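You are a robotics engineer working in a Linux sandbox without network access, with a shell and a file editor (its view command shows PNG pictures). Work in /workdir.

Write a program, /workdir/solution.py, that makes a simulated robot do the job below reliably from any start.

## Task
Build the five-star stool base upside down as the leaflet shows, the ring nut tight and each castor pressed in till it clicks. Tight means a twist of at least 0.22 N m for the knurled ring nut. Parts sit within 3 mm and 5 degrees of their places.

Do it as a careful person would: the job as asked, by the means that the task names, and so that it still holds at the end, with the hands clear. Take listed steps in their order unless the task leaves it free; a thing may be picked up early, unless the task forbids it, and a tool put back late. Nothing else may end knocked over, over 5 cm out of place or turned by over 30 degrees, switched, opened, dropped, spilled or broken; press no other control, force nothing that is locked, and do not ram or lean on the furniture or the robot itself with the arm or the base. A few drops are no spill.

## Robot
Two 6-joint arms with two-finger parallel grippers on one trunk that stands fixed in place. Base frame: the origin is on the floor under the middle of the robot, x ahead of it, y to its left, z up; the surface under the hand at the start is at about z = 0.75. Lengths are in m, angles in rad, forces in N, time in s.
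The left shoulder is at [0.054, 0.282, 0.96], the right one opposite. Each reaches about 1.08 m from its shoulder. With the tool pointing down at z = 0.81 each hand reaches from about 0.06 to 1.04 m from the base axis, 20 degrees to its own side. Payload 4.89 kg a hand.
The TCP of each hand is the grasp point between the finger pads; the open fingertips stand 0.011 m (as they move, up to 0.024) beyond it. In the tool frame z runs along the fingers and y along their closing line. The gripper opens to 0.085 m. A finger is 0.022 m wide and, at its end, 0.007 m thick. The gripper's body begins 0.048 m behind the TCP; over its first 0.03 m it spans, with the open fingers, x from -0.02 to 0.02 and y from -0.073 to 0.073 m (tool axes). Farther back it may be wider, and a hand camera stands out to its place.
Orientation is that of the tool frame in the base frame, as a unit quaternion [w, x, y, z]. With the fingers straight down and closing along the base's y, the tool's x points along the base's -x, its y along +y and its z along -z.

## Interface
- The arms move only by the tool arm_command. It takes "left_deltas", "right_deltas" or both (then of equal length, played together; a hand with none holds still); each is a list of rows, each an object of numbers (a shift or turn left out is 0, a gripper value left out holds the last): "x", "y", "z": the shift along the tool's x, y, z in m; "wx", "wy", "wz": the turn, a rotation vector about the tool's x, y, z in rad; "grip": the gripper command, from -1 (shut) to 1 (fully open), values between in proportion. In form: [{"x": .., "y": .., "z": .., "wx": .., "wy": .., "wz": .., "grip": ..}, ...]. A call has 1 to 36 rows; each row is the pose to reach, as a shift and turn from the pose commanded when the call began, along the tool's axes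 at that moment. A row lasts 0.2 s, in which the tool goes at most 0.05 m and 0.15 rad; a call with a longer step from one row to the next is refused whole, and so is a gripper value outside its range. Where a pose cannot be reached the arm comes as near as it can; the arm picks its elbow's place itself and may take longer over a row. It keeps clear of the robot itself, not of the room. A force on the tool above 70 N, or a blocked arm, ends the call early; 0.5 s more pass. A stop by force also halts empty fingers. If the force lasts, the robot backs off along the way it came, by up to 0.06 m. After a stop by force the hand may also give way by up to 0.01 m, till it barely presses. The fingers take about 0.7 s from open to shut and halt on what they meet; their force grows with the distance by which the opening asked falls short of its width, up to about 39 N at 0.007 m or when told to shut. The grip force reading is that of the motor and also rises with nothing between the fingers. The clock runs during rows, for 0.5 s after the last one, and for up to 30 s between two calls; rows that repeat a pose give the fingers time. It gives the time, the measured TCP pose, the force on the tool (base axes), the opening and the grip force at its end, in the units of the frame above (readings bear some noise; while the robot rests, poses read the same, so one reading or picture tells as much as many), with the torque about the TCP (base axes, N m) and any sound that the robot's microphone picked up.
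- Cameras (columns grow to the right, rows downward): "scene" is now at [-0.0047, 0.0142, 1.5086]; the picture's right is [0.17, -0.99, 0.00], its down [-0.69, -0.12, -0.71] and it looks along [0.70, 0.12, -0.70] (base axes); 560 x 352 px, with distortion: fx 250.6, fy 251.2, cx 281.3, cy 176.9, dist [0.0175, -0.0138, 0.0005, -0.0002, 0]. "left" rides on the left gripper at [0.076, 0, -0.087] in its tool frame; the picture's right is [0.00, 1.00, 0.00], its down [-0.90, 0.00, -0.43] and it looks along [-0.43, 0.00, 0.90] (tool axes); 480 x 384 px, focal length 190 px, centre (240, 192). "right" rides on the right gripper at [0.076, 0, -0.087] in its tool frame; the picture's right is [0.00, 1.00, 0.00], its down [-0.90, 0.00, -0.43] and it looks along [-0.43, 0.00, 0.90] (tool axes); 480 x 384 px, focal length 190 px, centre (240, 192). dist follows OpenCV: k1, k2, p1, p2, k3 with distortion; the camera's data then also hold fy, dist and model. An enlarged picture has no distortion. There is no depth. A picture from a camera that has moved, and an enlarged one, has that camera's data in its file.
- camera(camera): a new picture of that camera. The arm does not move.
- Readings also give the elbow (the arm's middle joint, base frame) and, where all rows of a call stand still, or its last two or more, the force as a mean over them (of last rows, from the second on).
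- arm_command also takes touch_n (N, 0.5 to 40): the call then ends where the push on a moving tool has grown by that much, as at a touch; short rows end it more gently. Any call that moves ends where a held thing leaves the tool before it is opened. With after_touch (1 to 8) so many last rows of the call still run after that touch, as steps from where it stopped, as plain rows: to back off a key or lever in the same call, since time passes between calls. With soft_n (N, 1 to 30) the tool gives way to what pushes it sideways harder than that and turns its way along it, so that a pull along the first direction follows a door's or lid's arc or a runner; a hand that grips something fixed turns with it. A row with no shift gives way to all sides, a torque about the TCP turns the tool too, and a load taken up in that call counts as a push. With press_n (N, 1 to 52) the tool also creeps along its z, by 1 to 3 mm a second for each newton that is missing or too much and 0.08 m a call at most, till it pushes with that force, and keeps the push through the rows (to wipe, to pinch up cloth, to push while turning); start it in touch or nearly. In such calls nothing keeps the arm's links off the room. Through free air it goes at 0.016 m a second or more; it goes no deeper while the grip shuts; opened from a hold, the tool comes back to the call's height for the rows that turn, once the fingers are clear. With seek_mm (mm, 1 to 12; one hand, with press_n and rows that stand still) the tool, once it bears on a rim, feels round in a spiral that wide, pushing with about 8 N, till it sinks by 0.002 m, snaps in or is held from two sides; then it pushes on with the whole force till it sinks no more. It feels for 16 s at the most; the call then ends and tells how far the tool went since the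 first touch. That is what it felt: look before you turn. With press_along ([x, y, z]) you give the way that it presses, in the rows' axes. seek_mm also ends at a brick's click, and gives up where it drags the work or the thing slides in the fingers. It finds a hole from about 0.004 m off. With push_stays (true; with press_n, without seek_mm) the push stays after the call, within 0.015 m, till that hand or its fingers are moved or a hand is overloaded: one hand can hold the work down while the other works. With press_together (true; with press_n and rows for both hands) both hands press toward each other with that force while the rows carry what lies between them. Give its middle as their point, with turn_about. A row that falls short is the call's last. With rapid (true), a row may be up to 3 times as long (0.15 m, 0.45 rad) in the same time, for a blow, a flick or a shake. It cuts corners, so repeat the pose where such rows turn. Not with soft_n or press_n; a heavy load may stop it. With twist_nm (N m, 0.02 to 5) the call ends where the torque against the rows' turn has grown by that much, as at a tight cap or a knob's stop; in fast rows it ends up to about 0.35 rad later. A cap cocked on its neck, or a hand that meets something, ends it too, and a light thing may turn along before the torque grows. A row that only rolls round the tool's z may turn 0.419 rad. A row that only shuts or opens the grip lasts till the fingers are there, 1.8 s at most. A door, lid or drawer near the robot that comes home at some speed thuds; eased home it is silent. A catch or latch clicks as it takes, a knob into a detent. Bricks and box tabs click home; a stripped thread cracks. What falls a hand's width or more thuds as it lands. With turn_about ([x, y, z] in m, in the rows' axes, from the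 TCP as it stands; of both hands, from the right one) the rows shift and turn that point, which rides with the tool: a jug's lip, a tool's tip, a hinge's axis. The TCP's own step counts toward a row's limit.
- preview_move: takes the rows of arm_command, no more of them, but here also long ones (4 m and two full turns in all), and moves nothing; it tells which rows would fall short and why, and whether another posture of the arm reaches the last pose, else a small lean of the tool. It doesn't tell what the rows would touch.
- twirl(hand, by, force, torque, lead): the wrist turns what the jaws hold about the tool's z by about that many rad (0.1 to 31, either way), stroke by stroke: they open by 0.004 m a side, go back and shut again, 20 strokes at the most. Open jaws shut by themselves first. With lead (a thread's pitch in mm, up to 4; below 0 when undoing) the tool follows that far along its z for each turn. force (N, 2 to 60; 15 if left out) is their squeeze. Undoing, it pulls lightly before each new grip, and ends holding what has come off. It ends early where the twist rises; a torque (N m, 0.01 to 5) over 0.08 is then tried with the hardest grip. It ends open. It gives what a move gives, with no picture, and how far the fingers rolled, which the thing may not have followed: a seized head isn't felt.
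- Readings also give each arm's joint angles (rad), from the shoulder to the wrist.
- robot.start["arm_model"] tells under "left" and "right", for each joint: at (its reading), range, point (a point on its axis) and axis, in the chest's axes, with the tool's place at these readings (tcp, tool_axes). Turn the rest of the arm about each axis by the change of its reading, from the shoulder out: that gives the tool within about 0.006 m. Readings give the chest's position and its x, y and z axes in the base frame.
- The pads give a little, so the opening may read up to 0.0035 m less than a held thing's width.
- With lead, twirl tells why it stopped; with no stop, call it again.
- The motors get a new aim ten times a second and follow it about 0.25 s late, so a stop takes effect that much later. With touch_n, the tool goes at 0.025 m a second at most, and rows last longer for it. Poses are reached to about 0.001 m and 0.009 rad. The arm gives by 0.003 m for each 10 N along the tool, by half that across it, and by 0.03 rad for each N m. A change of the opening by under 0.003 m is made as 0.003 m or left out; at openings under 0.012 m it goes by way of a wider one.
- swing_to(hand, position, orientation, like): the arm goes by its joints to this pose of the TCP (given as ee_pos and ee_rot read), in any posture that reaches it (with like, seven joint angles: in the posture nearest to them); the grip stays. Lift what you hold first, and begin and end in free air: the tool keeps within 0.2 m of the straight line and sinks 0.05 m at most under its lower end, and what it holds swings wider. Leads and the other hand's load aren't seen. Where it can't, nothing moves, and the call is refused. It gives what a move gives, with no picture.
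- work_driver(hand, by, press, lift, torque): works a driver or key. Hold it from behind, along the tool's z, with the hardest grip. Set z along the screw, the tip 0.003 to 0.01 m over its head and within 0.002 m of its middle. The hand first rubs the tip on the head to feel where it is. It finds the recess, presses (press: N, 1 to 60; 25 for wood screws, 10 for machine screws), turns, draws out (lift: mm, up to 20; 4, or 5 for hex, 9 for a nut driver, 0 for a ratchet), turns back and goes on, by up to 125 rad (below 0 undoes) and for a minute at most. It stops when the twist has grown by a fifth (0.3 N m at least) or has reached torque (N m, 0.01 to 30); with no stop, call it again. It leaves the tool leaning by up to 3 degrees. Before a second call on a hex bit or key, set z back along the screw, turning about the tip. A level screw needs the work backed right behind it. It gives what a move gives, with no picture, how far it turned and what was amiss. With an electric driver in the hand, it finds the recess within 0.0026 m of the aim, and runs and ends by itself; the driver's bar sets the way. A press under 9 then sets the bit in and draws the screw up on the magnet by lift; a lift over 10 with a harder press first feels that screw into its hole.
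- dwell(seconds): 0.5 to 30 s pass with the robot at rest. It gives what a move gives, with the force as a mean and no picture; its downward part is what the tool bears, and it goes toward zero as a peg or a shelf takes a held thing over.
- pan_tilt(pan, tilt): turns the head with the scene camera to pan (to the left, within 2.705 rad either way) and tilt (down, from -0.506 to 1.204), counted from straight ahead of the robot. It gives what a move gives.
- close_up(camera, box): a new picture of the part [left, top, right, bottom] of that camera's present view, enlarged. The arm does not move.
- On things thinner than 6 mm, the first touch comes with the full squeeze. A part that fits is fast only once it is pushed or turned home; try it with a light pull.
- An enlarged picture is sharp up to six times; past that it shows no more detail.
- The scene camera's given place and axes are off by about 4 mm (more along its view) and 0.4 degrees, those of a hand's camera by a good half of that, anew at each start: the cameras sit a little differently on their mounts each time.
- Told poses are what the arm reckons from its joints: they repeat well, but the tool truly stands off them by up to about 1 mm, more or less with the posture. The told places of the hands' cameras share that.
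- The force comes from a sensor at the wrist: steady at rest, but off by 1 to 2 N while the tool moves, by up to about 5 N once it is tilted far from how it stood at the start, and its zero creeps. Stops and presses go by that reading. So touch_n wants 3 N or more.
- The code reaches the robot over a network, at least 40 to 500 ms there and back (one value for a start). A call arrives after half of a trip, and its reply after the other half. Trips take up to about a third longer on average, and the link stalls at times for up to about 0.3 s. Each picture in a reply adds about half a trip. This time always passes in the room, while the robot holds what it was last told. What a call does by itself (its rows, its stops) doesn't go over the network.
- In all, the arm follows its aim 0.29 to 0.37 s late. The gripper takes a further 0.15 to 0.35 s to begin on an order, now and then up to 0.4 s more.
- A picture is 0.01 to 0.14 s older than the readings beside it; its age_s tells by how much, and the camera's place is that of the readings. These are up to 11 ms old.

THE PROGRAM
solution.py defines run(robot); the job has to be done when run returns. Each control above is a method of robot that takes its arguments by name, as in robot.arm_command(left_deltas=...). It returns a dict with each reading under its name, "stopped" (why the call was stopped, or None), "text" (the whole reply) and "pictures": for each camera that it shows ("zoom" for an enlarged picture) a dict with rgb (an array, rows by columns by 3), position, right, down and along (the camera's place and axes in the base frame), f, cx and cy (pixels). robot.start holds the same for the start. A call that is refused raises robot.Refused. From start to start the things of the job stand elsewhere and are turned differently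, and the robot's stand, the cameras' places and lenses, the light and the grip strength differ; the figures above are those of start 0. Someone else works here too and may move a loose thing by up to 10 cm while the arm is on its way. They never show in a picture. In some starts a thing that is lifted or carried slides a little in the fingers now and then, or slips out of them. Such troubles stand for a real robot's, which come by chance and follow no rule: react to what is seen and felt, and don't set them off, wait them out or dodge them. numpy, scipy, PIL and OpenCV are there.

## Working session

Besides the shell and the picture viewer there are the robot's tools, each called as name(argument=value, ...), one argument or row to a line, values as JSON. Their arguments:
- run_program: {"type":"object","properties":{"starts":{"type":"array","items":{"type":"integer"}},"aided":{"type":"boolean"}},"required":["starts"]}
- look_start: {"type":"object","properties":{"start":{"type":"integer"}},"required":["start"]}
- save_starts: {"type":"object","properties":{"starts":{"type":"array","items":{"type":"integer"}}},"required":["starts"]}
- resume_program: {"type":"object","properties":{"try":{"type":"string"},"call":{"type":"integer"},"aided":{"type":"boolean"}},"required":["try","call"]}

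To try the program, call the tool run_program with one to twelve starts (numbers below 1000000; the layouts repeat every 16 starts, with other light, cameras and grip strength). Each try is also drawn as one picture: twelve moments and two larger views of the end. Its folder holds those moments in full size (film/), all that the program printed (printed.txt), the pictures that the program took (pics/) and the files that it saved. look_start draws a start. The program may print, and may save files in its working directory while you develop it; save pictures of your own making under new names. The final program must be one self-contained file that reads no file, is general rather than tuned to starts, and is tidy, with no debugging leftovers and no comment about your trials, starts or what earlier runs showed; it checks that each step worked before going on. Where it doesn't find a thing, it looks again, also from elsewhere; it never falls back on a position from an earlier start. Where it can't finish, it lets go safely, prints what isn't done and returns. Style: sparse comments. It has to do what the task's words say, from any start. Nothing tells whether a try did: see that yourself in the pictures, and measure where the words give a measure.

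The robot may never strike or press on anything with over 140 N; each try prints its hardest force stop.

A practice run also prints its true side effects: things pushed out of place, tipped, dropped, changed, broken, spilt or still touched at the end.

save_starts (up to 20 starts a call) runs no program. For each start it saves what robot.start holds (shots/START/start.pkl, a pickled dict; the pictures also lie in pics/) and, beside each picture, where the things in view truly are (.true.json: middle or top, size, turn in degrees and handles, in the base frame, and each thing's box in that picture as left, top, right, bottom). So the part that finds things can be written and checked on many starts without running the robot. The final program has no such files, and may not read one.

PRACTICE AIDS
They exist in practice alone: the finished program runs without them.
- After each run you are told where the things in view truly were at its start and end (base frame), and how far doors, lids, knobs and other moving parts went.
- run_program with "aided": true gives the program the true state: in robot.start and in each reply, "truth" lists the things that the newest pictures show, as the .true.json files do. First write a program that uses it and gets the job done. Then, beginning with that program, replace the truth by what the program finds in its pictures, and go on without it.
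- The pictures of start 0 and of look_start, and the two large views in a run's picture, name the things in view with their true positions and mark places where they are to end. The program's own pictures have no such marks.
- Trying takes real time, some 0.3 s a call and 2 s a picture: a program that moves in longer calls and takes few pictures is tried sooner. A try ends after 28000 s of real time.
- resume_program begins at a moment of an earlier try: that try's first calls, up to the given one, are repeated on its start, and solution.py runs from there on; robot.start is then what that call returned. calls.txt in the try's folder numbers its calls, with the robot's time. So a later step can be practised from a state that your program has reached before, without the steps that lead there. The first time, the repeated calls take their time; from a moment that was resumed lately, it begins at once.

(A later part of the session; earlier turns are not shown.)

```bash
cd /workdir && cat src/10_geom.py src/20_shapes.py
```

```text
"""Builds the five-star stool base: hub, legs, plate, ring nut, sleeves, castors.

Parts are found and measured by fitting edge models to the hand cameras' pictures.
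Lengths are in mm, angles in rad, and poses are 4 x 4 matrices in the base frame.
"""
from collections import namedtuple
from functools import cached_property, reduce
from itertools import cycle, product

import cv2
import numpy as np
from numpy.linalg import inv, norm
from scipy.spatial.distance import cdist
from scipy.spatial.transform import Rotation

X, Y, Z = np.eye(3)
DEG = np.pi / 180
TABLE = 750.0
BOARD = 9.0


# ---------------------------------------------------------------- geometry

def shift(*offset):
    pose = np.eye(4)
    pose[:3, 3] = np.hstack(offset)
    return pose


def turn(vector):
    pose = np.eye(4)
    pose[:3, :3] = cv2.Rodrigues(np.array(vector, float))[0]
    return pose


def frame(x, y, z, origin):
    pose = np.eye(4)
    pose[:3] = np.column_stack([x, y, z, origin])
    return pose


def apply(pose, points):
    """Points carried by one pose or by each of a stack of poses."""
    moved = np.asarray(points) @ np.swapaxes(pose[..., :3, :3], -1, -2)
    return moved + (pose[..., None, :3, 3] if np.ndim(points) > 1 else pose[..., :3, 3])


def about(point, vector):
    return shift(point) @ turn(vector) @ shift(-np.asarray(point))


def rotvec(pose):
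    return Rotation.from_matrix(pose[:3, :3]).as_rotvec()


def unit(v):
    return v / (norm(v, axis=-1, keepdims=True) + 1e-12)


def bend(a, b):
    """The shortest turn from one direction to another."""
    return unit(np.cross(a, b)) * np.arccos(np.clip(a @ b, -1, 1))


def attitude_of(pose):
    return shift(-pose[:3, 3]) @ pose


def level(angle):
    return np.array([np.cos(angle), np.sin(angle), 0])


def tilt_of(pose):
    return np.arccos(np.clip(pose[..., 2, 2], -1, 1))


def spins(step, span=360):
    return [turn(Z * a * DEG) for a in np.arange(0, span, step)]


def leans(*angles):
    return [np.eye(4)] + [turn(level(a * DEG) * b * DEG) for b in angles for a in range(0, 360, 45)]


def around(point, radius):
    return point + radius * unit(np.array(list(product((-1.0, 0, 1), repeat=3))))


def disc(radius, step):
    side = np.arange(-(radius // step), radius // step + 1) * step
    x, y = np.meshgrid(side, side)
    return np.dstack([x, y, 0.0 * x])[np.hypot(x, y) <= radius]


# ---------------------------------------------------------------- part models

def slab(v, low, high):
    return np.abs(v - (low + high) / 2) - (high - low) / 2


def common(*distances):
    return reduce(np.maximum, distances)


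def joined(*distances):
    return reduce(np.minimum, distances)


def radial(x, y):
    return np.sqrt(x * x + y * y)


def ring(radius, z, x=0, y=0, arc=(0, 360), spacing=2.0):
    count = max(int((arc[1] - arc[0]) * DEG * radius / spacing), 20)
    a = np.linspace(*arc, count, endpoint=False) * DEG
    return np.column_stack([x + radius * np.cos(a), y + radius * np.sin(a), z + 0 * a,
                            -np.sin(a), np.cos(a), 0 * a])


def line(*corners, spacing=2.0):
    rows = []
    for p, q in zip(np.array(corners, float), np.array(corners[1:], float)):
        count = max(int(norm(q - p) / spacing), 2)
        part = (np.arange(count)[:, None] + 0.7) / (count + 0.4)
        rows.append(np.hstack([p + part * (q - p), np.tile(unit(q - p), (count, 1))]))
    return np.vstack(rows)


def placed(pose, edges):
    edges = np.vstack(edges)
    return np.hstack([apply(pose, edges[:, :3]), edges[:, 3:] @ pose[:3, :3].T])


def mirrored(*edges):
    return [*edges, placed(np.diag([1.0, -1, 1, 1]), edges)]


class Shape:
    """A rigid part: a distance function, sharp edges (point, tangent), and the blunt edges and round
    flanks that show in profile only. It lies on the flat in one of its rests, and against other things in one
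    of its tumbles. Twins are turns after which it looks much the same, ups are the axes that may stand
    plumb. Its stroke is how far it goes into its seat; the fingers may leave it proud by so much."""
    RAY = np.cumsum(np.geomspace(0.8, 5, 48)).astype(np.float32)
    blunt = flanks = twins = ()
    round, ups = False, (Z,)
    rests = yaws = (np.eye(4),)
    tumbles = [spin @ turn(Y * tilt * DEG) for tilt in range(0, 181, 20)
               for spin in spins(360 / (1 + int(17 * np.sin(tilt * DEG))))]
    grain, cover, stroke, proud = 3.0, 0.25, 0.0, 3.0

    def __init__(self):
        self.edges = np.vstack(self.edges)
        self.middle = np.array(self.middle, float)
        self.radius = norm(self.edges[:, :3] - self.middle, axis=1).max()
        _, first = np.unique(self.edges[:, :3] // 7, axis=0, return_index=True)
        self.hull = self.edges[first, :3]
        self.sketches = {}

    def hides(self, points, eye):
        points = points.astype(np.float32)
        ray = unit(eye.astype(np.float32) - points)
        steps = self.RAY[self.RAY < 1.5 * self.radius]
        x, y, z = (points[:, k, None] + ray[:, k, None] * steps for k in range(3))
        return (self.solid(x, y, z) < -0.2).any(axis=1)

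    def outline(self, eye):
        """The edges that show from a point given in the part's own frame."""
        edges = [self.edges]
        for edge in self.blunt:
            edges.append(edge[self.solid(*(edge[:, :3] + 1.5 * unit(edge[:, :3] - eye)).T) > -0.15])
        for pose, radius, low, high in self.flanks:
            x, y, _ = apply(inv(pose), eye)
            half = np.arccos(min(radius / (np.hypot(x, y) + 1e-9), 1))
            for side in (-half, half):
                foot = radius * level(np.arctan2(y, x) + side)
                edge = placed(pose, [line(foot + Z * low, foot + Z * high, spacing=1.2)])
                edges.append(edge[self.solid(*edge[:, :3].T) < 0.5])
        edges = np.vstack(edges)
        edges = edges[np.abs((unit(eye - edges[:, :3]) * edges[:, 3:]).sum(axis=1)) < 0.96]
        return edges[~self.hides(edges[:, :3], eye)]

    def sketch(self, eye):
        """A thinned outline, shared between nearby viewpoints."""
        offset = eye - self.middle
        key = (*np.round(unit(offset) * 6).astype(int), round(2 * np.log(norm(offset))))
        if key not in self.sketches:
            edges = self.outline(eye)
            edges = edges if len(edges) > 20 else self.edges
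            self.sketches[key] = edges[np.linspace(0, len(edges) - 1, 110).astype(int)]
        return self.sketches[key]

    def distance(self, pose, points):
        local = (points - pose[:3, 3]) @ pose[:3, :3]
        return self.solid(local[..., 0], local[..., 1], local[..., 2])

    def bottom(self, pose):
        return apply(pose, self.edges[:, :3])[:, 2].min()


class Hub(Shape):
    name, colours, middle, yaws = 'hub', ('dark',), (0, 0, 36), spins(6, 72)
    edges = [placed(spin, mirrored(
        line((27.24, 0, 36), (27.24, 11.4, 36), (39.1, 11.4, 36), (39.1, 6.5, 36),
             (52.36, 6.5, 36), (52.36, 30.3, 36), (48.69, 35.37, 36)),
        line((52.36, 0, 1.6), (52.36, 30.3, 1.6), (48.69, 35.37, 1.6), spacing=3),
        line((52.36, 6.5, 6), (52.36, 6.5, 35), spacing=4))) for spin in spins(72)]
    edges += [ring(18.67, 65.8)]

    @staticmethod
    def solid(x, y, z):
        r = radial(x, y)
        a = np.abs((np.arctan2(y, x) + 36 * DEG) % (72 * DEG) - 36 * DEG)
        u, v = r * np.cos(a), r * np.sin(a)
        body = common(u - 52.36, r * np.cos(a - 36 * DEG) - 60.18, slab(z, 0, 36))
        slot = common(4 - z, 27.24 - u, joined(v - 6.5, common(u - 39.1, v - 11.4)))
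        return joined(common(body, -slot), common(r - 22.4, r + z - 86, slab(z, 0, 65.8)))


class Leg(Shape):
    """Its frame is the hub's when it sits in the first slot."""
    name, colours, middle, yaws = 'leg', ('dark', 'light'), (118, 0, 28), spins(4)
    flanks = [(shift(193, 0, 0), 15.25, 4, 32)]
    tumbles = [turn(Y * pitch * DEG) @ turn(X * roll * DEG) for pitch in (0, -9, 9) for roll in range(0, 360, 45)]
    grain, stroke = 4.0, 33.5

    def __init__(self):
        def rim(x, inset=0.0, drop=0.0):
            return x, self.half_width(x) - inset, self.height(x) - drop

        half = [line((27.7, 0, 36), (27.7, 10.95, 36), (38.7, 10.95, 36), (38.7, 6.05, 36),
                     (53.2, 6.05, 36), rim(53.2), spacing=1.2),
                line(rim(53.2, drop=1), rim(177, drop=1), spacing=4),
                line((27.7, 10.95, 9), (27.7, 10.95, 36), spacing=3),
                line((53.2, 14.6, 33), (53.2, 14.6, 0), (177, 9.5, 0), spacing=8)]
        for near in 59.56 + 28.69 * np.arange(4):
            a, b = rim(near, 2.67), rim(near + 24.54, 2.67)
            half.append(line((a[0], 0, a[2]), a, b, (b[0], 0, b[2]), spacing=2.5))
        self.edges = mirrored(*half) + [ring(15.35, 33.8, 193, spacing=1.2), ring(8.0, 33.3, 193)]
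        super().__init__()

    @staticmethod
    def half_width(x):
        return 14.64 - 0.04167 * (x - 53)

    @staticmethod
    def height(x):
        return 35.9 - 0.0913 * (x - 53)

    def solid(self, x, y, z):
        v = np.abs(y)
        tee = joined(common(slab(x, 27.7, 38.7), v - 10.95), common(slab(x, 30, 56), v - 6.05))
        beam = common(slab(x, 53.2, 181), v - self.half_width(x), z - self.height(x) + 1, -z)
        boss = common(slab(radial(x - 193, y), 8.3, 15.25), slab(z, 0, 33.8))
        return joined(common(tee, slab(z, 5, 36)), beam, boss)


class Plate(Shape):
    name, colours, middle, round = 'retaining plate', ('light', 'wood'), (0, 0, 10), True
    stroke = 30.0
    edges = [ring(48.45, 4.2), ring(48.45, 0, spacing=6), ring(27.7, 16), ring(22.86, 16),
             ring(22.86, 1.4)]

    @staticmethod
    def solid(x, y, z):
        r = radial(x, y)
        return joined(common(slab(r, 22.86, 48.45), slab(z, 0, 4.2)),
                      common(slab(r, 22.86, 27.7), slab(z, 0, 16)))


class Nut(Shape):
    name, colours, middle, round = 'ring nut', ('red',), (0, 0, 8), True
    stroke, proud = 14.0, 10.5
    edges = [ring(28.17, 15.4), ring(22.6, 15.4), ring(22.6, 1.5), ring(28.17, 0.5, spacing=4)]

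    @staticmethod
    def solid(x, y, z):
        return common(slab(radial(x, y), 22.6, 28.17), slab(z, 0, 15.4))


class Sleeve(Shape):
    name, colours, middle, round = 'sleeve', ('light',), (0, 0, 15), True
    rests = [np.eye(4)] + [spin @ turn(Y * 80 * DEG) for spin in spins(15)] + [turn(Y * np.pi)]
    edges = [ring(11.5, 23.5, spacing=1.2), ring(11.5, 20, spacing=1.5), ring(5.7, 22.6, spacing=1.2),
             ring(7.7, 0.6, spacing=0.8), ring(5.7, 0.3, spacing=1.2)]
    flanks = [(np.eye(4), 8.0, 2.5, 20)]
    grain, stroke, proud = 2.0, 20.0, 10.5

    @staticmethod
    def solid(x, y, z):
        r = radial(x, y)
        outer = joined(common(r - 8, r - z - 7.1, slab(z, 0, 23)), common(r - 11.5, slab(z, 20, 23.5)))
        return common(outer, 5.7 + np.maximum(z - 22.6, 0) - r)


class Castor(Shape):
    """Its origin is the stem's tip; the stem runs along z and the wheels trail along x."""
    name, colours, middle, yaws = 'castor', ('dark',), (16, 0, 58.1), spins(12)
    stroke, proud, ups = 19.1, 8.0, (Y, -Y, Z)
    AXLE = frame(Z, -X, -Y, middle)
    rests = [turn(X * 90 * DEG), turn(X * -90 * DEG), turn(Y * 108 * DEG), turn(Y * -73 * DEG)]
    twins = [turn(Y * a * DEG) @ flip for a in range(0, 360, 4) for flip in spins(180)]
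    edges = mirrored(placed(AXLE, [
        ring(15.86, 24.5, spacing=3), ring(20.86, 24.5), ring(23.4, 6.86), ring(29.3, 21.1, arc=(98, 256)),
        line((-4, 29, 0), (-4, 29, 21), spacing=1.5), line((-7.1, -28.4, 0), (-7.1, -28.4, 21), spacing=1.5),
        line((-3.6, 26, 0), (-3.6, 26, 21)), line((-6.4, -25.4, 0), (-6.4, -25.4, 21))]))
    edges += [ring(4.2, 0), ring(9, 19.1), ring(9, 21.6)]
    blunt = mirrored(placed(AXLE, [ring(23.44, 24.5), ring(24.88, 23.05), ring(24.88, 8.3)]))
    blunt += [ring(5.4, 1.2, spacing=0.8)]
    flanks = [(AXLE, 24.9, 9, 22), (AXLE, 24.9, -22, -9), (AXLE, 29.3, -21, 21),
              (np.eye(4), 5.45, 2, 18), (np.eye(4), 9.15, 22, 32)]

    @staticmethod
    def solid(x, y, z):
        r, q, v = radial(x - 16, z - 58.1), radial(x, y), np.abs(y)
        wheels = common(r - 24.88, slab(v, 6.86, 24.5), (r + np.abs(v - 15.68) - 32.25) * 0.7)
        hood = common(slab(r, 26.2, 29.3), v - 21.1, z + 0.054 * x - 53.4)
        stem = joined(common(q - 5.4, q - z - 4.2, slab(z, 0, 30)), common(q - 9, slab(z, 19.1, 42)))
        return joined(wheels, hood, stem, common(r - 20, v - 7))


class Board(Shape):
    """A plywood board with round posts, each given as x, y, radius and height."""
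    colours, middle, grain = ('wood',), (0, 0, BOARD), 6.0
    yaws = [turn(Z * a * DEG) for a in range(-40, 41, 2)]

    def __init__(self, name, length, posts):
        self.name, self.half, self.posts = name, (length / 2, 107.3), posts
        a, b = self.half
        self.edges = mirrored(line((a, 0, BOARD), (a, b, BOARD), (-a, b, BOARD), (-a, 0, BOARD), spacing=5))
        self.edges += [ring(radius, height, x, y)[::2] for x, y, radius, height in posts if radius > 10]
        super().__init__()

    def solid(self, x, y, z):
        posts = [common(radial(x - a, y - b) - radius, z - height) for a, b, radius, height in self.posts]
        return joined(common(np.abs(x) - self.half[0], np.abs(y) - self.half[1], z - BOARD), *posts)

    def bottom(self, pose):
        return pose[2, 3]


class Leaflet(Shape):
    name, colours, middle, yaws = 'leaflet', ('light',), (10, 0, 17), Board.yaws
    grain, cover = 8.0, -1.0
    edges = mirrored(line((0, 0, 0), (0, 212, 0), (60, 212, 104), spacing=6))

    @staticmethod
    def solid(x, y, z):
        return common(slab(x, 0, 191), np.abs(y) - 212, z - 262, 0.5 * z - 0.866 * x)


HUB, LEG, PLATE, NUT, SLEEVE, CASTOR, LEAFLET = Hub(), Leg(), Plate(), Nut(), Sleeve(), Castor(), Leaflet()
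KIT = {HUB: 1, LEG: 5, PLATE: 1, NUT: 1, SLEEVE: 5, CASTOR: 5}
SEATS = {
    HUB: (None, []),
    LEG: (HUB, spins(72)),
    PLATE: (HUB, [shift(Z * 36)]),
    NUT: (PLATE, [shift(Z * 16)]),
    SLEEVE: (LEG, [shift(193, 0, 13.8)]),
    CASTOR: (SLEEVE, [shift(Z * 4.4)]),
}
HOLDERS = [(-149.5 + 70 * k, 20 if k % 2 else -51.5, 11.5, 27.0) for k in range(5)]
LEG_BOARD = Board('leg board', 410, [(151, 41, 11.5, 19.0)])
CASTOR_BOARD = Board('castor board', 369, HOLDERS + [(-149 + 67.5 * k, 76.5, 5, 17.0) for k in range(5)])
```

```bash
cd /workdir && cat src/30_vision.py src/40_bench.py; cat dev/nut.py dev/full.py
```

```text
# ---------------------------------------------------------------- vision

Match = namedtuple('Match', 'pose score weight', defaults=(None, 0.0, 0.0))
CHROMA = {'green': (-0.17, -0.11), 'wood': (0.1, -0.25), 'grey': (0.0, 0.0), 'red': (0.6, -0.08),
          'orange': (0.38, -0.45), 'blue': (-0.18, 0.28)}
FREE = (20, 20, 20, 0.3, 0.3, 0.3)
NEAR = (20, 20, 2.5, 0.3, 0.3, 0.3)
LEVEL = (20, 20, 2.5, 0.0002, 0.0002, 0.3)
FLAT = (20, 20, 0.3, 0.0002, 0.0002, 0.3)
STEADY = (0.6, 0.6, 0.3, 0.0002, 0.0002, 0.3)
BINS = 12


class View:
    """One picture of a hand's camera."""

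    def __init__(self, picture, hand):
        self.rgb, self.f, self.hand = np.asarray(picture['rgb'], np.float32), picture['f'], hand
        self.centre = np.array([picture['cx'], picture['cy']]) - 0.5
        self.size = np.array(self.rgb.shape[1::-1])
        self.told = camera_pose(picture)
        self.screens = []
        self.maps = {}

    @property
    def pose(self):
        return self.told @ self.hand.mount

    @property
    def eye(self):
        return self.pose[:3, 3]

    def project(self, points):
        pose = self.pose
        local = (points - pose[:3, 3]) @ pose[:3, :3]
        return local[..., :2] / np.maximum(local[..., 2:], 1) * self.f + self.centre

    def ground(self, pixels, height):
        rays = np.column_stack([(pixels - self.centre) / self.f, np.ones(len(pixels))]) @ self.pose[:3, :3].T
        return self.eye + rays * (height - self.eye[2]) / np.minimum(rays[:, 2:], -0.01)

    def inset(self, points):
        pixels = self.project(points)
        return np.minimum(pixels, self.size - 1 - pixels).min(axis=-1)

    def scale(self, points):
        return self.f / np.maximum((points - self.eye) @ self.pose[:3, 2], 1)

    def merit(self, points, shape):
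        """How well a part at these places shows: large, and not cut off."""
        whole = self.inset(points) / self.scale(points) / min(0.85 * shape.radius, 80)
        return self.f / norm(points - self.eye, axis=-1) ** 2 * np.clip(whole, 0, 1) ** 4

    def screened(self, points):
        """Which points lie behind the fingers or another known thing."""
        hidden = np.zeros(len(points), bool)
        rays = unit(self.eye - points)
        for shape, pose in self.screens:
            offset = apply(pose, shape.middle) - points
            along = (offset * rays).sum(axis=1)
            near = (norm(offset - rays * along[:, None], axis=1) < shape.radius) & (along > -shape.radius)
            if near.any():
                steps = np.maximum(along[near, None] + np.arange(-shape.radius, shape.radius, 3), 2.5)
                probes = points[near, None] + rays[near, None] * steps[..., None]
                hidden[near] |= (shape.distance(pose, probes) < np.minimum(steps / 10 - 0.5, 0.7)).any(axis=1)
        return hidden

    @cached_property
    def gradient(self):
        soft = cv2.GaussianBlur(np.sqrt(self.rgb + 4) * 16, (0, 0), 0.8)
        return cv2.Sobel(soft, -1, 1, 0) / 8, cv2.Sobel(soft, -1, 0, 1) / 8

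    @cached_property
    def noise(self):
        return max(2.5, 3.2 * np.percentile(norm(np.dstack(self.gradient), axis=2), 25))

    @cached_property
    def tones(self):
        soft = np.log(cv2.GaussianBlur(self.rgb, (0, 0), 1.0) + 6)
        return soft[..., 1], soft[..., ::2] - soft[..., 1:2]

    def cast(self):
        """The camera's colour cast, from the green of the bench."""
        chroma = self.tones[1].reshape(-1, 2)
        greenness = np.minimum(-chroma[:, 0], -chroma[:, 1])
        return np.median(chroma[greenness > np.percentile(greenness, 82)], axis=0) - CHROMA['green']

    @cached_property
    def colours(self):
        light, chroma = self.tones
        kind = norm(chroma[..., None, :] - self.hand.cast - np.float32([*CHROMA.values()]), axis=3).argmin(axis=2)
        masks = {name: kind == k for k, name in enumerate(CHROMA)}
        bench = kind < 2
        light = light - np.median((light - 0.15 * kind)[bench] if bench.any() else light)
        masks['dark'], masks['light'] = masks['grey'] & (light < 0.05), masks['grey'] & (light > -0.1)
        return masks

    def silhouette(self, points):
        hull = cv2.convexHull(np.int32(self.project(points)))
        return cv2.fillConvexPoly(np.zeros(self.rgb.shape[:2], np.uint8), hull, 1) > 0

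    def tinted(self, shape):
        return np.any([self.colours[colour] for colour in shape.colours], axis=0)

    def share(self, shape, points, within=True, width=None):
        """How much of a patch round each point has the part's colours."""
        side = int((width or min(2 * shape.radius, 56)) * self.scale(points.mean(axis=0))) | 1
        u, v = np.clip(np.rint(self.project(points)), 0, self.size - 1).astype(int).T
        return cv2.blur(np.float32(self.tinted(shape) & within), (min(side, 999),) * 2)[v, u]

    def contrast(self, shape, pose):
        """How much more of its colours the part shows than its surroundings do."""
        inside = self.silhouette(apply(pose, shape.edges[:, :3]))
        outside = self.silhouette(around(apply(pose, shape.middle), shape.radius + 6)) & ~inside
        inner, outer = (self.tinted(shape)[part].sum() / (part.sum() + 1) for part in (inside, outside))
        return inner - outer

    def nearness(self, blur):
        """For each edge direction, how near each pixel is to such an edge; -1 beyond the picture."""
        blur = 1.4 ** round(np.log(max(blur, 1)) / np.log(1.4))
        if blur not in self.maps:
            gx, gy = self.gradient
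            strongest = (gx * gx + gy * gy).argmax(axis=2)[..., None]
            gx, gy = (np.take_along_axis(g, strongest, 2)[..., 0] for g in (gx, gy))
            found = cv2.Canny(np.int16(gx * 50), np.int16(gy * 50), 30 * self.noise, 50 * self.noise,
                              L2gradient=True) > 0
            angle = np.arctan2(gy, gx) / np.pi * BINS
            maps = []
            for k in range(BINS):
                alike = found & (np.abs((angle - k + BINS / 2) % BINS - BINS / 2) < 1.3)
                near = np.exp(-0.5 * (cv2.distanceTransform(np.uint8(~alike), cv2.DIST_L2, 3).clip(0, 99) / blur) ** 2)
                maps.append(np.pad(np.int8(near * 100), 1, constant_values=-1))
            self.maps[blur] = np.array(maps)
        return self.maps[blur]

    def edges_near(self, pixels, normals, reach):
        """The offset along each normal to the likeliest edge, and whether there is one."""
        steps = np.linspace(-reach, reach, 2 * int(min(4 * reach, 24)) + 1)
        probes = (pixels[:, None] + normals[:, None] * steps[:, None]).astype(np.float32)
        gx, gy = (cv2.remap(g, probes, None, cv2.INTER_CUBIC) for g in self.gradient)
        nx, ny = normals.T[..., None, None]
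        across, along = norm(gx * nx + gy * ny, axis=2), norm(gy * nx - gx * ny, axis=2)
        peak = (across > self.noise) & (along < 0.5 * across)
        peak[:, 1:-1] &= (across[:, 1:-1] >= across[:, :-2]) & (across[:, 1:-1] > across[:, 2:])
        peak[:, [0, -1]] = False
        merit = peak * np.sqrt(across) * np.exp(-(steps / reach) ** 2)
        return steps[merit.argmax(axis=1)], peak.any(axis=1)

    def visible(self, shape, pose):
        edges = shape.outline(apply(inv(pose), self.eye))
        edges = edges[self.inset(apply(pose, edges[:, :3])) > 3]
        return edges[~self.screened(apply(pose, edges[:, :3]))]

    def trace(self, pose, edges):
        points = apply(pose, edges[:, :3])
        pixels = self.project(points)
        tangents = unit(self.project(points + 0.1 * edges[:, 3:] @ pose[:3, :3].T) - pixels)
        return points, pixels, tangents[:, ::-1] * (-1, 1)


def camera_pose(picture):
    axes = np.column_stack([picture[k] for k in ('right', 'down', 'along')])
    return frame(*Rotation.from_matrix(axes).as_matrix().T, np.array(picture['position']) * 1000)


def best_views(views, shape, pose):
    """The view that shows the part best, and that camera's more enlarged ones that show its middle."""
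    middle = apply(pose, shape.middle)
    best = max(views, key=lambda view: view.merit(middle, shape))
    return [best] + [view for view in views if view.hand is best.hand and view.f > 1.5 * best.f and view.inset(middle) > 0]


def support(shape, pose, views):
    """The score is the share of the outline that the pictures confirm; the weight also grows with its length."""
    hits, length = [np.zeros(3)], 0
    for view in views:
        edges = view.visible(shape, pose)
        if len(edges):
            points, pixels, normals = view.trace(pose, edges)
            scale = view.scale(points.mean(axis=0))
            offsets, found = view.edges_near(pixels, normals, max(1.3, 0.55 * scale))
            spots = (pixels + normals * offsets[:, None])[found] / scale
            length += (1 / np.maximum(1 - cdist(spots, spots), 0).sum(axis=1)).sum()
            hits.append(found)
    score = np.hstack(hits).mean()
    return Match(pose, score, length * score ** 1.3)


def misfit(view, pose, edges, pivot, reach):
    """Edge errors in pixels, and their slopes by a move of the part and by one of the camera."""
    points, pixels, normals = view.trace(pose, edges)
    reach = max(reach * view.scale(pivot), 1.8)
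    offsets, found = view.edges_near(pixels, normals, reach)
    axes = view.pose[:3, :3]
    local = (points - view.eye) @ axes
    slope = np.column_stack([normals, -(normals * local[:, :2]).sum(axis=1) / local[:, 2]]) * view.f / local[:, 2:]
    by_part = np.hstack([slope @ axes.T, np.cross(points - pivot, slope @ axes.T)])
    by_camera = -np.hstack([slope, np.cross(local, slope)])
    return np.column_stack([offsets, 0 * offsets + 0.22 * reach, by_part, by_camera])[found]


def solve(rows, spread, drift):
    """A robust least-squares step, held to a prior of that spread from which it has drifted so far."""
    offsets, widths, slopes = rows[:, 0], rows[:, 1], rows[:, 2:2 + len(spread)]
    stiffness = (1.5 / np.array(spread)) ** 2
    step = np.zeros(len(spread))
    for power in (0.5, 1, 1, 1, 2, 2):
        weights = (1 + ((offsets - slopes @ step) / widths) ** 2) ** -power
        step = np.linalg.solve(slopes.T @ (slopes * weights[:, None]) + np.diag(stiffness),
                               slopes.T @ (weights * offsets) - stiffness * drift)
    return step


def fit(shape, pose, views, spread=FREE, reaches=(3, 2.5, 2, 1.5, 1, 1, 0.6, 0.5)):
    drift = np.zeros(6)
    for k, reach in enumerate(reaches):
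        if k % 3 == 0:
            seen = [(view, view.visible(shape, pose)) for view in views]
        pivot = apply(pose, shape.middle)
        rows = [misfit(view, pose, edges, pivot, reach) for view, edges in seen if len(edges)]
        if not rows:
            return Match(pose)
        step = solve(np.vstack(rows), spread, drift)
        drift += step
        pose = shift(step[:3]) @ about(pivot, step[3:]) @ pose
    return support(shape, pose, views)


def fit_mount(shape, poses, views):
    """Corrects the mount of the camera, so that the poses of one part in these views agree."""
    hand, pose = views[0].hand, poses[0]
    for reach, tolerance in (0.6, 100), (1, 1), (0.6, 1), (0.5, 1):
        pivot, rows = apply(pose, shape.middle), []
        for own, view in zip(poses, views):
            rows.append(misfit(view, own, view.visible(shape, own), pivot, reach))
            rows[-1][:, 0] += rows[-1][:, 2:8] @ np.r_[apply(own, shape.middle) - pivot, rotvec(own @ inv(pose))]
            rows[-1][:, 1] *= tolerance
        drift = np.r_[np.zeros(6), hand.mount[:3, 3], rotvec(hand.mount)]
        step = solve(np.vstack(rows), FREE + (2.5, 2.5, 5, 0.005, 0.005, 0.005), drift)
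        pose = shift(step[:3]) @ about(pivot, step[3:6]) @ pose
        poses = [pose] * len(views)
        hand.mount = hand.mount @ shift(step[6:9]) @ turn(step[9:])
    return support(shape, pose, views)


def rank(shape, view, attitude, places, blur):
    """How well the outline matches with the part's middle at each of these nearby places."""
    centre = places.mean(axis=0)
    pose = shift(centre) @ attitude @ shift(-shape.middle)
    edges = shape.sketch(apply(inv(pose), view.eye))
    points, _, normals = view.trace(pose, edges)
    maps = view.nearness(blur * view.scale(centre))
    bins = np.rint(np.arctan2(normals[:, 1], normals[:, 0]) / np.pi * BINS).astype(np.int32) % BINS
    axes = view.pose[:3, :3]
    body, moves = np.float32((points - view.eye) @ axes), np.float32((places - centre) @ axes)
    zoom = np.float32(view.f) / (moves[:, 2:] + body[:, 2])
    u, v = (((moves[:, k, None] + body[:, k]) * zoom + np.float32(view.centre[k] + 1.5))
            .clip(0, int(view.size[k]) + 1).astype(np.int32) for k in (0, 1))
    values = maps.take((bins * maps.shape[1] + v) * maps.shape[2] + u)
    return values.sum(axis=1) / np.maximum((values >= 0).sum(axis=1), 0.8 * len(edges)) / 100


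def propose(shape, view, trials, blur):
    """Rough matches, best first, from (attitude, places) trials."""
    rough = []
    for attitude, places in trials:
        scores = rank(shape, view, attitude, places, blur)
        rough.append(Match(shift(places[scores.argmax()]) @ attitude @ shift(-shape.middle), scores.max()))
    return sorted(rough, key=lambda match: -match.score)


def apart(shape, a, b):
    """How far two poses of a part differ, in mm at its ends."""
    ends = shape.middle + shape.radius * np.array([Z, -Z] if shape.round else [X, -X, Y, Z])
    return norm(apply(a, ends) - apply(b, ends), axis=1).max()


def distinct(shape, matches, count):
    kept = []
    for match in matches:
        if all(apart(shape, match.pose, other.pose) > 0.15 * shape.radius + 2 for other in kept):
            kept.append(match)
            if len(kept) == count:
                break
    return kept


def best_of(matches):
    return max(matches, key=lambda match: match.weight, default=Match())


def track(shape, views, attitudes, places, spread=FREE, tries=3):
    """The best match among these attitudes and places of the part's middle, refined."""
    rough = propose(shape, views[0], [(attitude, places) for attitude in attitudes], 0.45 * shape.grain)
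    return best_of(fit(shape, match.pose, views, spread) for match in distinct(shape, rough, tries))


def settle(shape, match, views, spread=FREE):
    """Improves a match by trying tilts, turns and shifts round it, as far as the spread allows."""
    free = spread[3] > 0.1
    yaws = (0,) if shape.round else (0, -5 / shape.radius, 5 / shape.radius)
    tilts = leans(7, 16) if free else leans()
    for _ in range(3):
        middle = apply(match.pose, shape.middle)
        attitudes = [lean @ turn(Z * yaw) @ attitude_of(match.pose) for lean in tilts for yaw in yaws]
        depths = (0, -5, 5) if spread is FREE else (0,)
        places = np.vstack([middle + disc(10, 0.6 * shape.grain) + unit(middle - views[0].eye) * d for d in depths])
        twins = shape.twins if middle[2] < TABLE + 50 else ()
        twin = track(shape, views, [attitude_of(match.pose) @ twin for twin in twins], middle[None], spread, 4)
        before, match = match, best_of([match, track(shape, views, attitudes, places, spread, 4)])
        if twin.weight > 1.08 * match.weight:
            match = twin
        if match.weight <= 1.05 * before.weight:
            break
    return match


def pivoted(shape, pose, tool, views):
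    """The best match of a held part, which may have slid and turned between the pads, or a castor on its axle."""
    hinges = [(apply(tool, Z * 12), tool[:3, 1])]
    if shape is CASTOR and abs(pose[:3, 1] @ tool[:3, 1]) < 0.9:
        hinges.append((apply(pose, shape.middle), pose[:3, 1]))
    turned = [about(point, axis * angle * DEG) @ pose for point, axis in hinges for angle in range(-33, 34, 6)]
    steady = fit(shape, pose, views)
    match = best_of([steady] + [fit(shape, start, views) for start in turned])
    if match.score < 0.8:
        places = apply(shift(apply(pose, shape.middle)) @ attitude_of(views[0].pose), disc(14, 0.6 * shape.grain))
        slid = track(shape, views, map(attitude_of, turned), places, tries=4)
        match = settle(shape, best_of([match, slid]), views)
    doubt = 0.05 + 0.3 * norm(bend(match.pose[:3, 2], steady.pose[:3, 2]))
    return steady if steady.weight > (1 - doubt) * match.weight else match


def flattened(shape, match, views):
    """The match made level, where the pictures bear that out as well."""
    up = max((match.pose[:3, :3] @ up for up in shape.ups), key=lambda v: v[2])
    middle, attitude = apply(match.pose, shape.middle), turn(bend(up, Z)) @ attitude_of(match.pose)
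    flat = track(shape, views, [attitude], middle + disc(5, 1), LEVEL)
    return flat if flat.weight > 0.9 * match.weight else match


# ---------------------------------------------------------------- what lies on the bench

Seat = namedtuple('Seat', 'parent place')


class Thing:
    def __init__(self, shape, pose):
        self.shape, self.pose = shape, pose
        self.seat, self.home = None, False

    @property
    def middle(self):
        return apply(self.pose, self.shape.middle)

    @property
    def hull(self):
        return apply(self.pose, self.shape.hull)


class Bench:
    """The known things, and the search for those that are missing."""
    AREA = (480, 1160), (-600, 950)

    def __init__(self):
        self.things, self.mishaps = [], []

    def all(self, *shapes):
        return [thing for thing in self.things if thing.shape in shapes]

    def loose(self, *shapes):
        return [thing for thing in self.all(*shapes) if thing.seat is None]

    def seated(self, *shapes):
        return [thing for thing in self.all(*shapes) if thing.seat]

    def open_seats(self, shape):
        holder, places = SEATS[shape]
        return [Seat(parent, place) for parent in self.seated(holder) for place in places
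                if not any(other.seat.parent is parent and other.seat.place is place for other in self.seated(shape))]

    def failures(self, thing):
        """The tool poses at which work on a thing at this place has failed."""
        return [tool for tool in self.mishaps if norm(tool[:3, 3] - thing.middle) < 22 + 0.2 * thing.shape.radius]

    def insets(self, points):
        """How far the points are within the bench's front, right, back and left edges."""
        x, y, _ = np.moveaxis(apply(inv(self.all(CASTOR_BOARD)[0].pose), points), -1, 0)
        return x + 224, y + 393, 420 - x, 1000 - y

    def bare(self, view, known):
        """Where the view shows the bench's top, and none of the known things."""
        rows, columns = np.indices(view.rgb.shape[:2])
        inset = joined(*self.insets(view.ground(np.column_stack([columns.ravel(), rows.ravel()]), TABLE)))
        return (inset.reshape(rows.shape) > 0) & ~np.any([view.silhouette(thing.hull) for thing in known], axis=0)

    def floor(self, points):
        probes = points * (1, 1, 0) + Z * TABLE
        raised = [board.shape.distance(board.pose, probes) < 0 for board in self.all(LEG_BOARD, CASTOR_BOARD)]
        return TABLE + BOARD * np.any(raised, axis=0) + 0 * points[..., 2]

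    def room(self, points, skip=(), radii=0.0):
        """The distance from each point to the nearest thing, reckoned up to 40 mm."""
        room = np.minimum(points[..., 2] - TABLE, 40 + radii)
        for thing in self.things:
            if thing not in skip:
                offsets = points - thing.middle
                near = np.einsum('...i,...i', offsets, offsets) < (1.2 * thing.shape.radius + 40 + radii) ** 2
                if near.any():
                    room[near] = np.minimum(room[near], thing.shape.distance(thing.pose, points[near]))
        return room - radii

    def cells(self, shape, views, effort):
        """Patches of the bench where the colours allow the part, each with its best view."""
        grid = np.meshgrid(*(np.arange(*span, shape.grain) for span in self.AREA), 0.0)
        places = np.stack(grid, axis=-1).reshape(-1, 3)
        if shape is LEAFLET:
            places = places[self.insets(places)[0] > 420]
        places[:, 2] = self.floor(places) - shape.bottom(shape.rests[0] @ shift(-shape.middle))
        known = self.all(LEAFLET, *KIT) if effort < 2 else self.all(LEAFLET)
        choice = np.argmax([view.merit(places, shape) for view in views], axis=0)
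        for k, view in enumerate(views):
            mine = places[(choice == k) & (view.inset(places) > 8)]
            if len(mine):
                bare = shape not in KIT or self.bare(view, known)
                mine = mine[(view.share(shape, mine, bare) > shape.cover * (0.7 if effort else 1))
                            & (view.share(shape, mine, bare, 5 * shape.radius) < 0.7)]
            for other in self.all(LEAFLET if shape in KIT else LEG_BOARD):
                mine = mine[other.shape.distance(other.pose, mine) > 1.6 * shape.grain]
            labels = (mine[:, :2] // (16 * shape.grain)) @ (1000, 1)
            for label in np.unique(labels):
                yield view, mine[labels == label]

    def searches(self, shape, views, effort):
        """Views, each with (attitude, places) trials. More effort takes in tumbled and half hidden parts."""
        rests = shape.tumbles if effort else shape.rests
        heights = [-shape.bottom(rest @ shift(-shape.middle)) + (0, 4, 25)[effort] for rest in rests]
        for view, places in self.cells(shape, views, effort):
            pixels, floor = view.project(places), self.floor(places)[:, None]
            levels = [view.ground(pixels, floor + height) for height in heights]
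            yield view, [(yaw @ rest, raised) for rest, raised in zip(rests, levels) for yaw in shape.yaws]
        for berth in self.berths(shape) if shape in KIT else ():
            poses = [berth @ yaw for yaw in shape.yaws] if shape is CASTOR else [berth]
            yield best_views(views, shape, berth)[0], [(attitude_of(pose), apply(pose, shape.middle) + disc(6, 2))
                                                       for pose in poses]

    def berths(self, shape):
        """The poses in which a seat or a holder can keep the part."""
        holders = [board.pose @ shift(x, y, 12) for board in self.all(CASTOR_BOARD) for x, y, *_ in HOLDERS]
        return [seat.parent.pose @ seat.place for seat in self.open_seats(shape)] + holders * (shape is CASTOR)

    def rested(self, shape, pose, eye):
        """The pose slid along the line of sight to where the part bears on something."""
        steps = np.arange(-70, 50)[:, None] * unit(apply(pose, shape.middle) - eye)
        free = self.room(apply(pose, shape.hull) + steps[:, None]).min(axis=1) > -1
        return shift(min(steps[:-1][free[:-1] & ~free[1:]], key=norm, default=0 * Z)) @ pose

    def find(self, shape, count, views, effort=0):
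        """Adds parts of that shape from the views until there are so many."""
        missing = count - len(self.all(shape))
        if missing < 1:
            return True
        rough = [match for view, trials in self.searches(shape, views, effort)
                 for match in distinct(shape, propose(shape, view, trials, 0.5 * shape.grain), 2)]
        reaches = shape.grain * np.array([1.3, 1, 0.8, 0.6, 0.5, 0.4, 0.3, 0.2])
        fine = []
        for pose, *_ in sorted(rough, key=lambda match: -match.score)[:12 + 8 * missing]:
            seen = best_views(views, shape, pose)
            pose = self.rested(shape, pose, seen[0].eye) if effort else pose
            pose, score, _ = fit(shape, pose, seen, NEAR if shape in KIT else FLAT, reaches)
            thing = Thing(shape, pose)
            if score > (0.35 if shape in KIT else 0.55) and seen[0].share(shape, thing.middle[None]) > 0.6 * shape.cover:
                fine.append((score - 0.05 * len(self.failures(thing)), thing, seen[0]))
        looks = missing + 5
        for score, thing, view in sorted(fine, key=lambda entry: -entry[0]):
            if looks and len(self.all(shape)) < count and self.vacant(thing):
                looks -= 1
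                log('  cand', effort, shape.name, thing.middle.round(), round(tilt_of(thing.pose) / DEG), round(score, 2))  # DEV
                thing.pose, score, _ = self.refine(thing, view)
                if score > (0.6 if shape is SLEEVE or shape not in KIT else 0.7 - 0.04 * effort) and self.vacant(thing):
                    self.things.append(thing)
        return len(self.all(shape)) == count

    def refine(self, thing, view):
        """A closer match of a new find; that of a part is from an enlarged picture."""
        if thing.shape not in KIT:
            return best_of(fit(thing.shape, shift(step) @ thing.pose, [view], FLAT) for step in disc(9, 6))
        view = view.hand.look(around(thing.middle, thing.shape.radius + 20))
        match = self.match(thing, view, NEAR)
        # A sleeve is so plain that print or a bevel can pass for one.
        mirage = thing.shape is SLEEVE and match.weight < 45 and view.contrast(SLEEVE, match.pose) < 0.33
        return Match(match.pose) if mirage else match

    def match(self, thing, view, spread):
        view.screens[1:] = [(other.shape, other.pose) for other in self.all(*KIT) if other is not thing]
        shape = thing.shape
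        if thing is view.hand.load:
            match = pivoted(shape, thing.pose, view.hand.pose, [view])
        else:
            match = best_of(fit(shape, shift(step) @ thing.pose, [view], spread) for step in disc(5 * (spread is STEADY), 1.6))
            match = settle(shape, match, [view], spread)
            match = flattened(shape, match, [view]) if spread in (FREE, NEAR) else match
        note(thing, view, match)  # DEV
        return match

    def vacant(self, thing):
        """Whether the part keeps out of all others."""
        return all(np.mean(other.shape.distance(other.pose, thing.hull) < -1) < 0.2
                   and (other.shape is not thing.shape or norm(other.middle - thing.middle) > min(0.8 * thing.shape.radius, 24))
                   for other in self.all(*KIT) if other is not thing)

    def follow_star(self, view):
        """Moves what is built so far to where the view shows it."""
        star, core = self.seated(*KIT), self.seated(PLATE) or self.seated(HUB)
        shape, middle = core[0].shape, core[0].middle
        match = best_of(track(shape, [view], shape.yaws, middle + spot + disc(45, 3), FLAT, 2) for spot in disc(125, 60))
        if match.score < 0.5:
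            return False

        def fitness(angle):
            move = shift(apply(match.pose, shape.middle)[:2] - middle[:2], 0) @ about(middle, Z * angle)
            return sum(rank(part.shape, view, attitude_of(move @ part.pose), apply(move, [part.middle]), 3)[0]
                       for part in star), move

        move = max(map(fitness, np.arange(-36, 36) * DEG), key=lambda entry: entry[0])[1]
        log('  star', match.score, apply(move, middle) - middle, rotvec(move)[2] / DEG)  # DEV
        for part in star:
            part.pose = move @ part.pose
        return True

    def displace(self, thing, pose):
        """Gives a thing a new pose; what sits in it goes along."""
        for other in self.seated(*KIT):
            if other.seat.parent is thing:
                self.displace(other, pose @ inv(thing.pose) @ other.pose)
        thing.pose = pose


class Exp(Job):
    def steady(self):
        hand = self.right
        leg = min(self.bench.seated(LEG), key=lambda leg: leg.middle[1])
        tools = np.array([leg.pose @ pinch((160, 0, 24), tilted(t) @ s, 30, 9).pose for s in spins(180) for t in (20, 25, 30)])
        cost = self.planner.effort(hand, tools, 24, [leg])[0] - (tools @ hand.camera)[:, :3, 3] @ leg.pose[:3, 0] / 100
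        log('fork', cost, hand.posture(tools).roll)
        tool = tools[cost.argmin()]
        self.travel(hand, shift(400, -170, 1150) @ DOWN)
        self.travel(hand, lifted(tool, 60), 45)
        hand.parked = False
        hand.move(tool, touch_n=6)
        hand.grip(25)
        log('forked', hand.gap, hand.force, hand.pose[:3, 3] - tool[:3, 3])
    def state(self, hand):
        out = self.robot.camera(camera='left')
        log('   truth', [(t['name'][:9], t.get('yaw'), t.get('foot_top_z')) for t in out.get('truth', []) if any(w in t['name'] for w in ('nut', 'plate', 'hub'))])
        if not hasattr(self, 'shown'): self.shown = 1; log([t for t in out.get('truth', []) if 'nut' in t['name']])
    def curve(self, hand, rest, steps, limit):
        for k in range(steps):
            screw(hand, 0.012, 0.012)
            T = [hand.torque[2] - rest]; F = [hand.force]
            for _ in range(4):
                r = self.robot.dwell(seconds=0.5); hand.read(r); self.right.read(r); T.append(hand.torque[2] - rest); F.append(hand.force)
            log('  twist', np.array(T), 'F', np.mean(F, 0), np.std(F, 0).max(), 'roll', hand.posture(hand.pose[None]).roll * 100, hand.pose[2, 3], 'R', self.right.force)
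            if k % 4 == 3: self.state(hand)
            if np.median(T) > limit or hand.stopped: break
    def wrench(self, hand, rest):
        self.state(hand)
        if self.robot.start['left_ee_pos'][0] * 1e4 % 2 < 5:
            self.curve(hand, rest, 8, 0.6)
        self.steady()
        self.curve(hand, rest, 30, 0.75)
        self.state(hand)
        self.right.grip(45); self.right.move(lifted(self.right.pose, 60))
        self.release(hand, 72)
        self.state(hand)
        raise KeyboardInterrupt
def run(robot):
    try: Exp(Spy(robot)).build()
    except KeyboardInterrupt: log('END')
_run = run
def run(robot):
    t = time.time(); _run(Spy(robot)); log('END real', time.time() - t)
```

```bash
cd /workdir && ls; ls -d tries/023* 2>/dev/null || ls -d */023* ; cat dev/hooks.py; cat dev/ed.py; cat why.sh
```

```text
build.py
cands.py
dev
held.py
pics
runs
shots
solution.py
src
src_019
start0
stats.py
tools_truth.py
why.sh
runs/023_start24
runs/023_start32
runs/023_start59

# DEV HOOKS
import pickle, time, base64
np.set_printoptions(precision=2, suppress=True, linewidth=200)
RECORDS, CALLS, LOG = [], [0], open('log.txt', 'w')
SHAPES = {s.name: s for s in (*KIT, LEAFLET, LEG_BOARD, CASTOR_BOARD)}
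CLOCK, TRUTH = [0], []
def log(*a):
    print(f'[{CALLS[0]} t{CLOCK[0]:.0f} c{time.process_time():.0f}]', *[round(float(x), 2) if isinstance(x, (float, np.floating)) else x for x in a], file=LOG, flush=True)
def note(thing, view, match):
    if match.pose is None: return log('  see', thing.shape.name, 'nothing')
    d = apply(match.pose, thing.shape.middle) - thing.middle
    log('  see#%d' % len(RECORDS), thing.shape.name, round(match.score, 2), 'moved', d, rotvec(match.pose @ inv(thing.pose)) / DEG, 'at', match.pose[:3, 3], 'tilt', tilt_of(match.pose) / DEG)
    RECORDS.append(dict(call=view.call, shape=thing.shape.name, before=thing.pose, pose=match.pose, score=match.score, mount=view.hand.mount, cast=view.hand.cast,
                        pic=view.meta, screens=[(getattr(s, 'name', None) or 2 * s.side, p) for s, p in view.screens]))
    pickle.dump(RECORDS, open('records.pkl', 'wb'))
_vi = View.__init__
def _view_init(self, picture, hand):
    _vi(self, picture, hand); self.call = CALLS[0]; self.meta = {k: v for k, v in picture.items() if k != 'rgb'}
View.__init__ = _view_init
class Spy:
    def __init__(s, r): s._r = r; s.start = r.start; s.Refused = r.Refused
    def __getattr__(s, n):
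        def f(**k):
            CALLS[0] += 1
            out = getattr(s._r, n)(**k)
            CLOCK[0] = out.get('clock', CLOCK[0])
            if out.get('stopped'): log('   STOP', n, out['stopped'].replace('the force on the tool changed by as much as was asked', 'TOUCH').split('; the commanded pose now')[0][:400])
            extra = {k: v for k, v in out.items() if k not in s._r.start and k not in ('stopped', 'text', 'pictures', 'truth', 'taken') and not any(w in k for w in ('mean force', 'joints allow', 'of its own', 'stopped in row', '_ee_', 'contact_force', 'wrist_torque', 'finger_gap', 'grasp_force', 'joint angles', 'elbow', 'chest', 'head pan', 'clock'))}
            if extra: log('   EXTRA', n, str(extra)[:400])
            if 'truth' in out and n in ('camera', 'close_up'):
                TRUTH.append((CALLS[0], out['truth'])); pickle.dump(TRUTH, open('truth.pkl', 'wb'))
            return out
        return f
def checkpoint(job, name=''):
    T = job.bench.things
    state = dict(things=[(t.shape.name, t.pose, t.seat and (t.seat.parent and T.index(t.seat.parent), t.seat.place), {k: v for k, v in vars(t).items() if k not in ('shape', 'pose', 'seat')}) for t in T],
                 hands=[(h.mount, h.cast, h.calibrated, h.camera, {k: v for k, v in h.lens.items() if k != 'rgb'}) for h in job.hands], site=job.planner.site, poses=[(h.pose, h.parked) for h in job.hands], call=CALLS[0])
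    pickle.dump(state, open('cp%d.pkl' % CALLS[0], 'wb'))
def restore(robot, blob):
    state = pickle.loads(base64.b64decode(blob)); CALLS[0] = state['call']; log('RESUMED', CALLS[0])
    robot.start = dict(robot.start, pictures={n: dict(h[4], rgb=np.zeros((384, 480, 3))) for n, h in zip(('left', 'right'), state['hands'])})
    job = Job(robot); T = job.bench.things
    for n, p, s, extra in state['things']: T.append(Thing(SHAPES[n], p)); vars(T[-1]).update(extra)
    for t, (n, p, s, _) in zip(T, state['things']): t.seat = s and Seat(None if s[0] is None else T[s[0]], s[1])
    for h, s in zip(job.hands, state['hands']):
        h.mount, h.cast, h.calibrated, h.camera = s[:4]
    return job
def sub(f,*pairs):
    f='/workdir/src/'+f
    import glob; f=glob.glob(f+'*')[0]
    s=open(f).read()
    for a,b in zip(pairs[::2],pairs[1::2]):
        if isinstance(a,tuple):
            assert s.count(a[0])==1,(f,a,s.count(a[0]))
            i=s.index(a[0]);j=s.index(a[1],i) if a[1] else len(s);s=s[:i]+b+s[j:];continue
        assert s.count(a)==1,(f,a,s.count(a))
        s=s.replace(a,b)
    open(f,'w').write(s)
#!/bin/bash
# why.sh RUN [lines before]
for d in runs/$1*; do echo "== $d"; grep -v "see#.* leg .*tilt 0.0$\|still pressing" $d/log.txt | grep -B${2:-3} SETBACK | cut -c1-${3:-260}; done
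```

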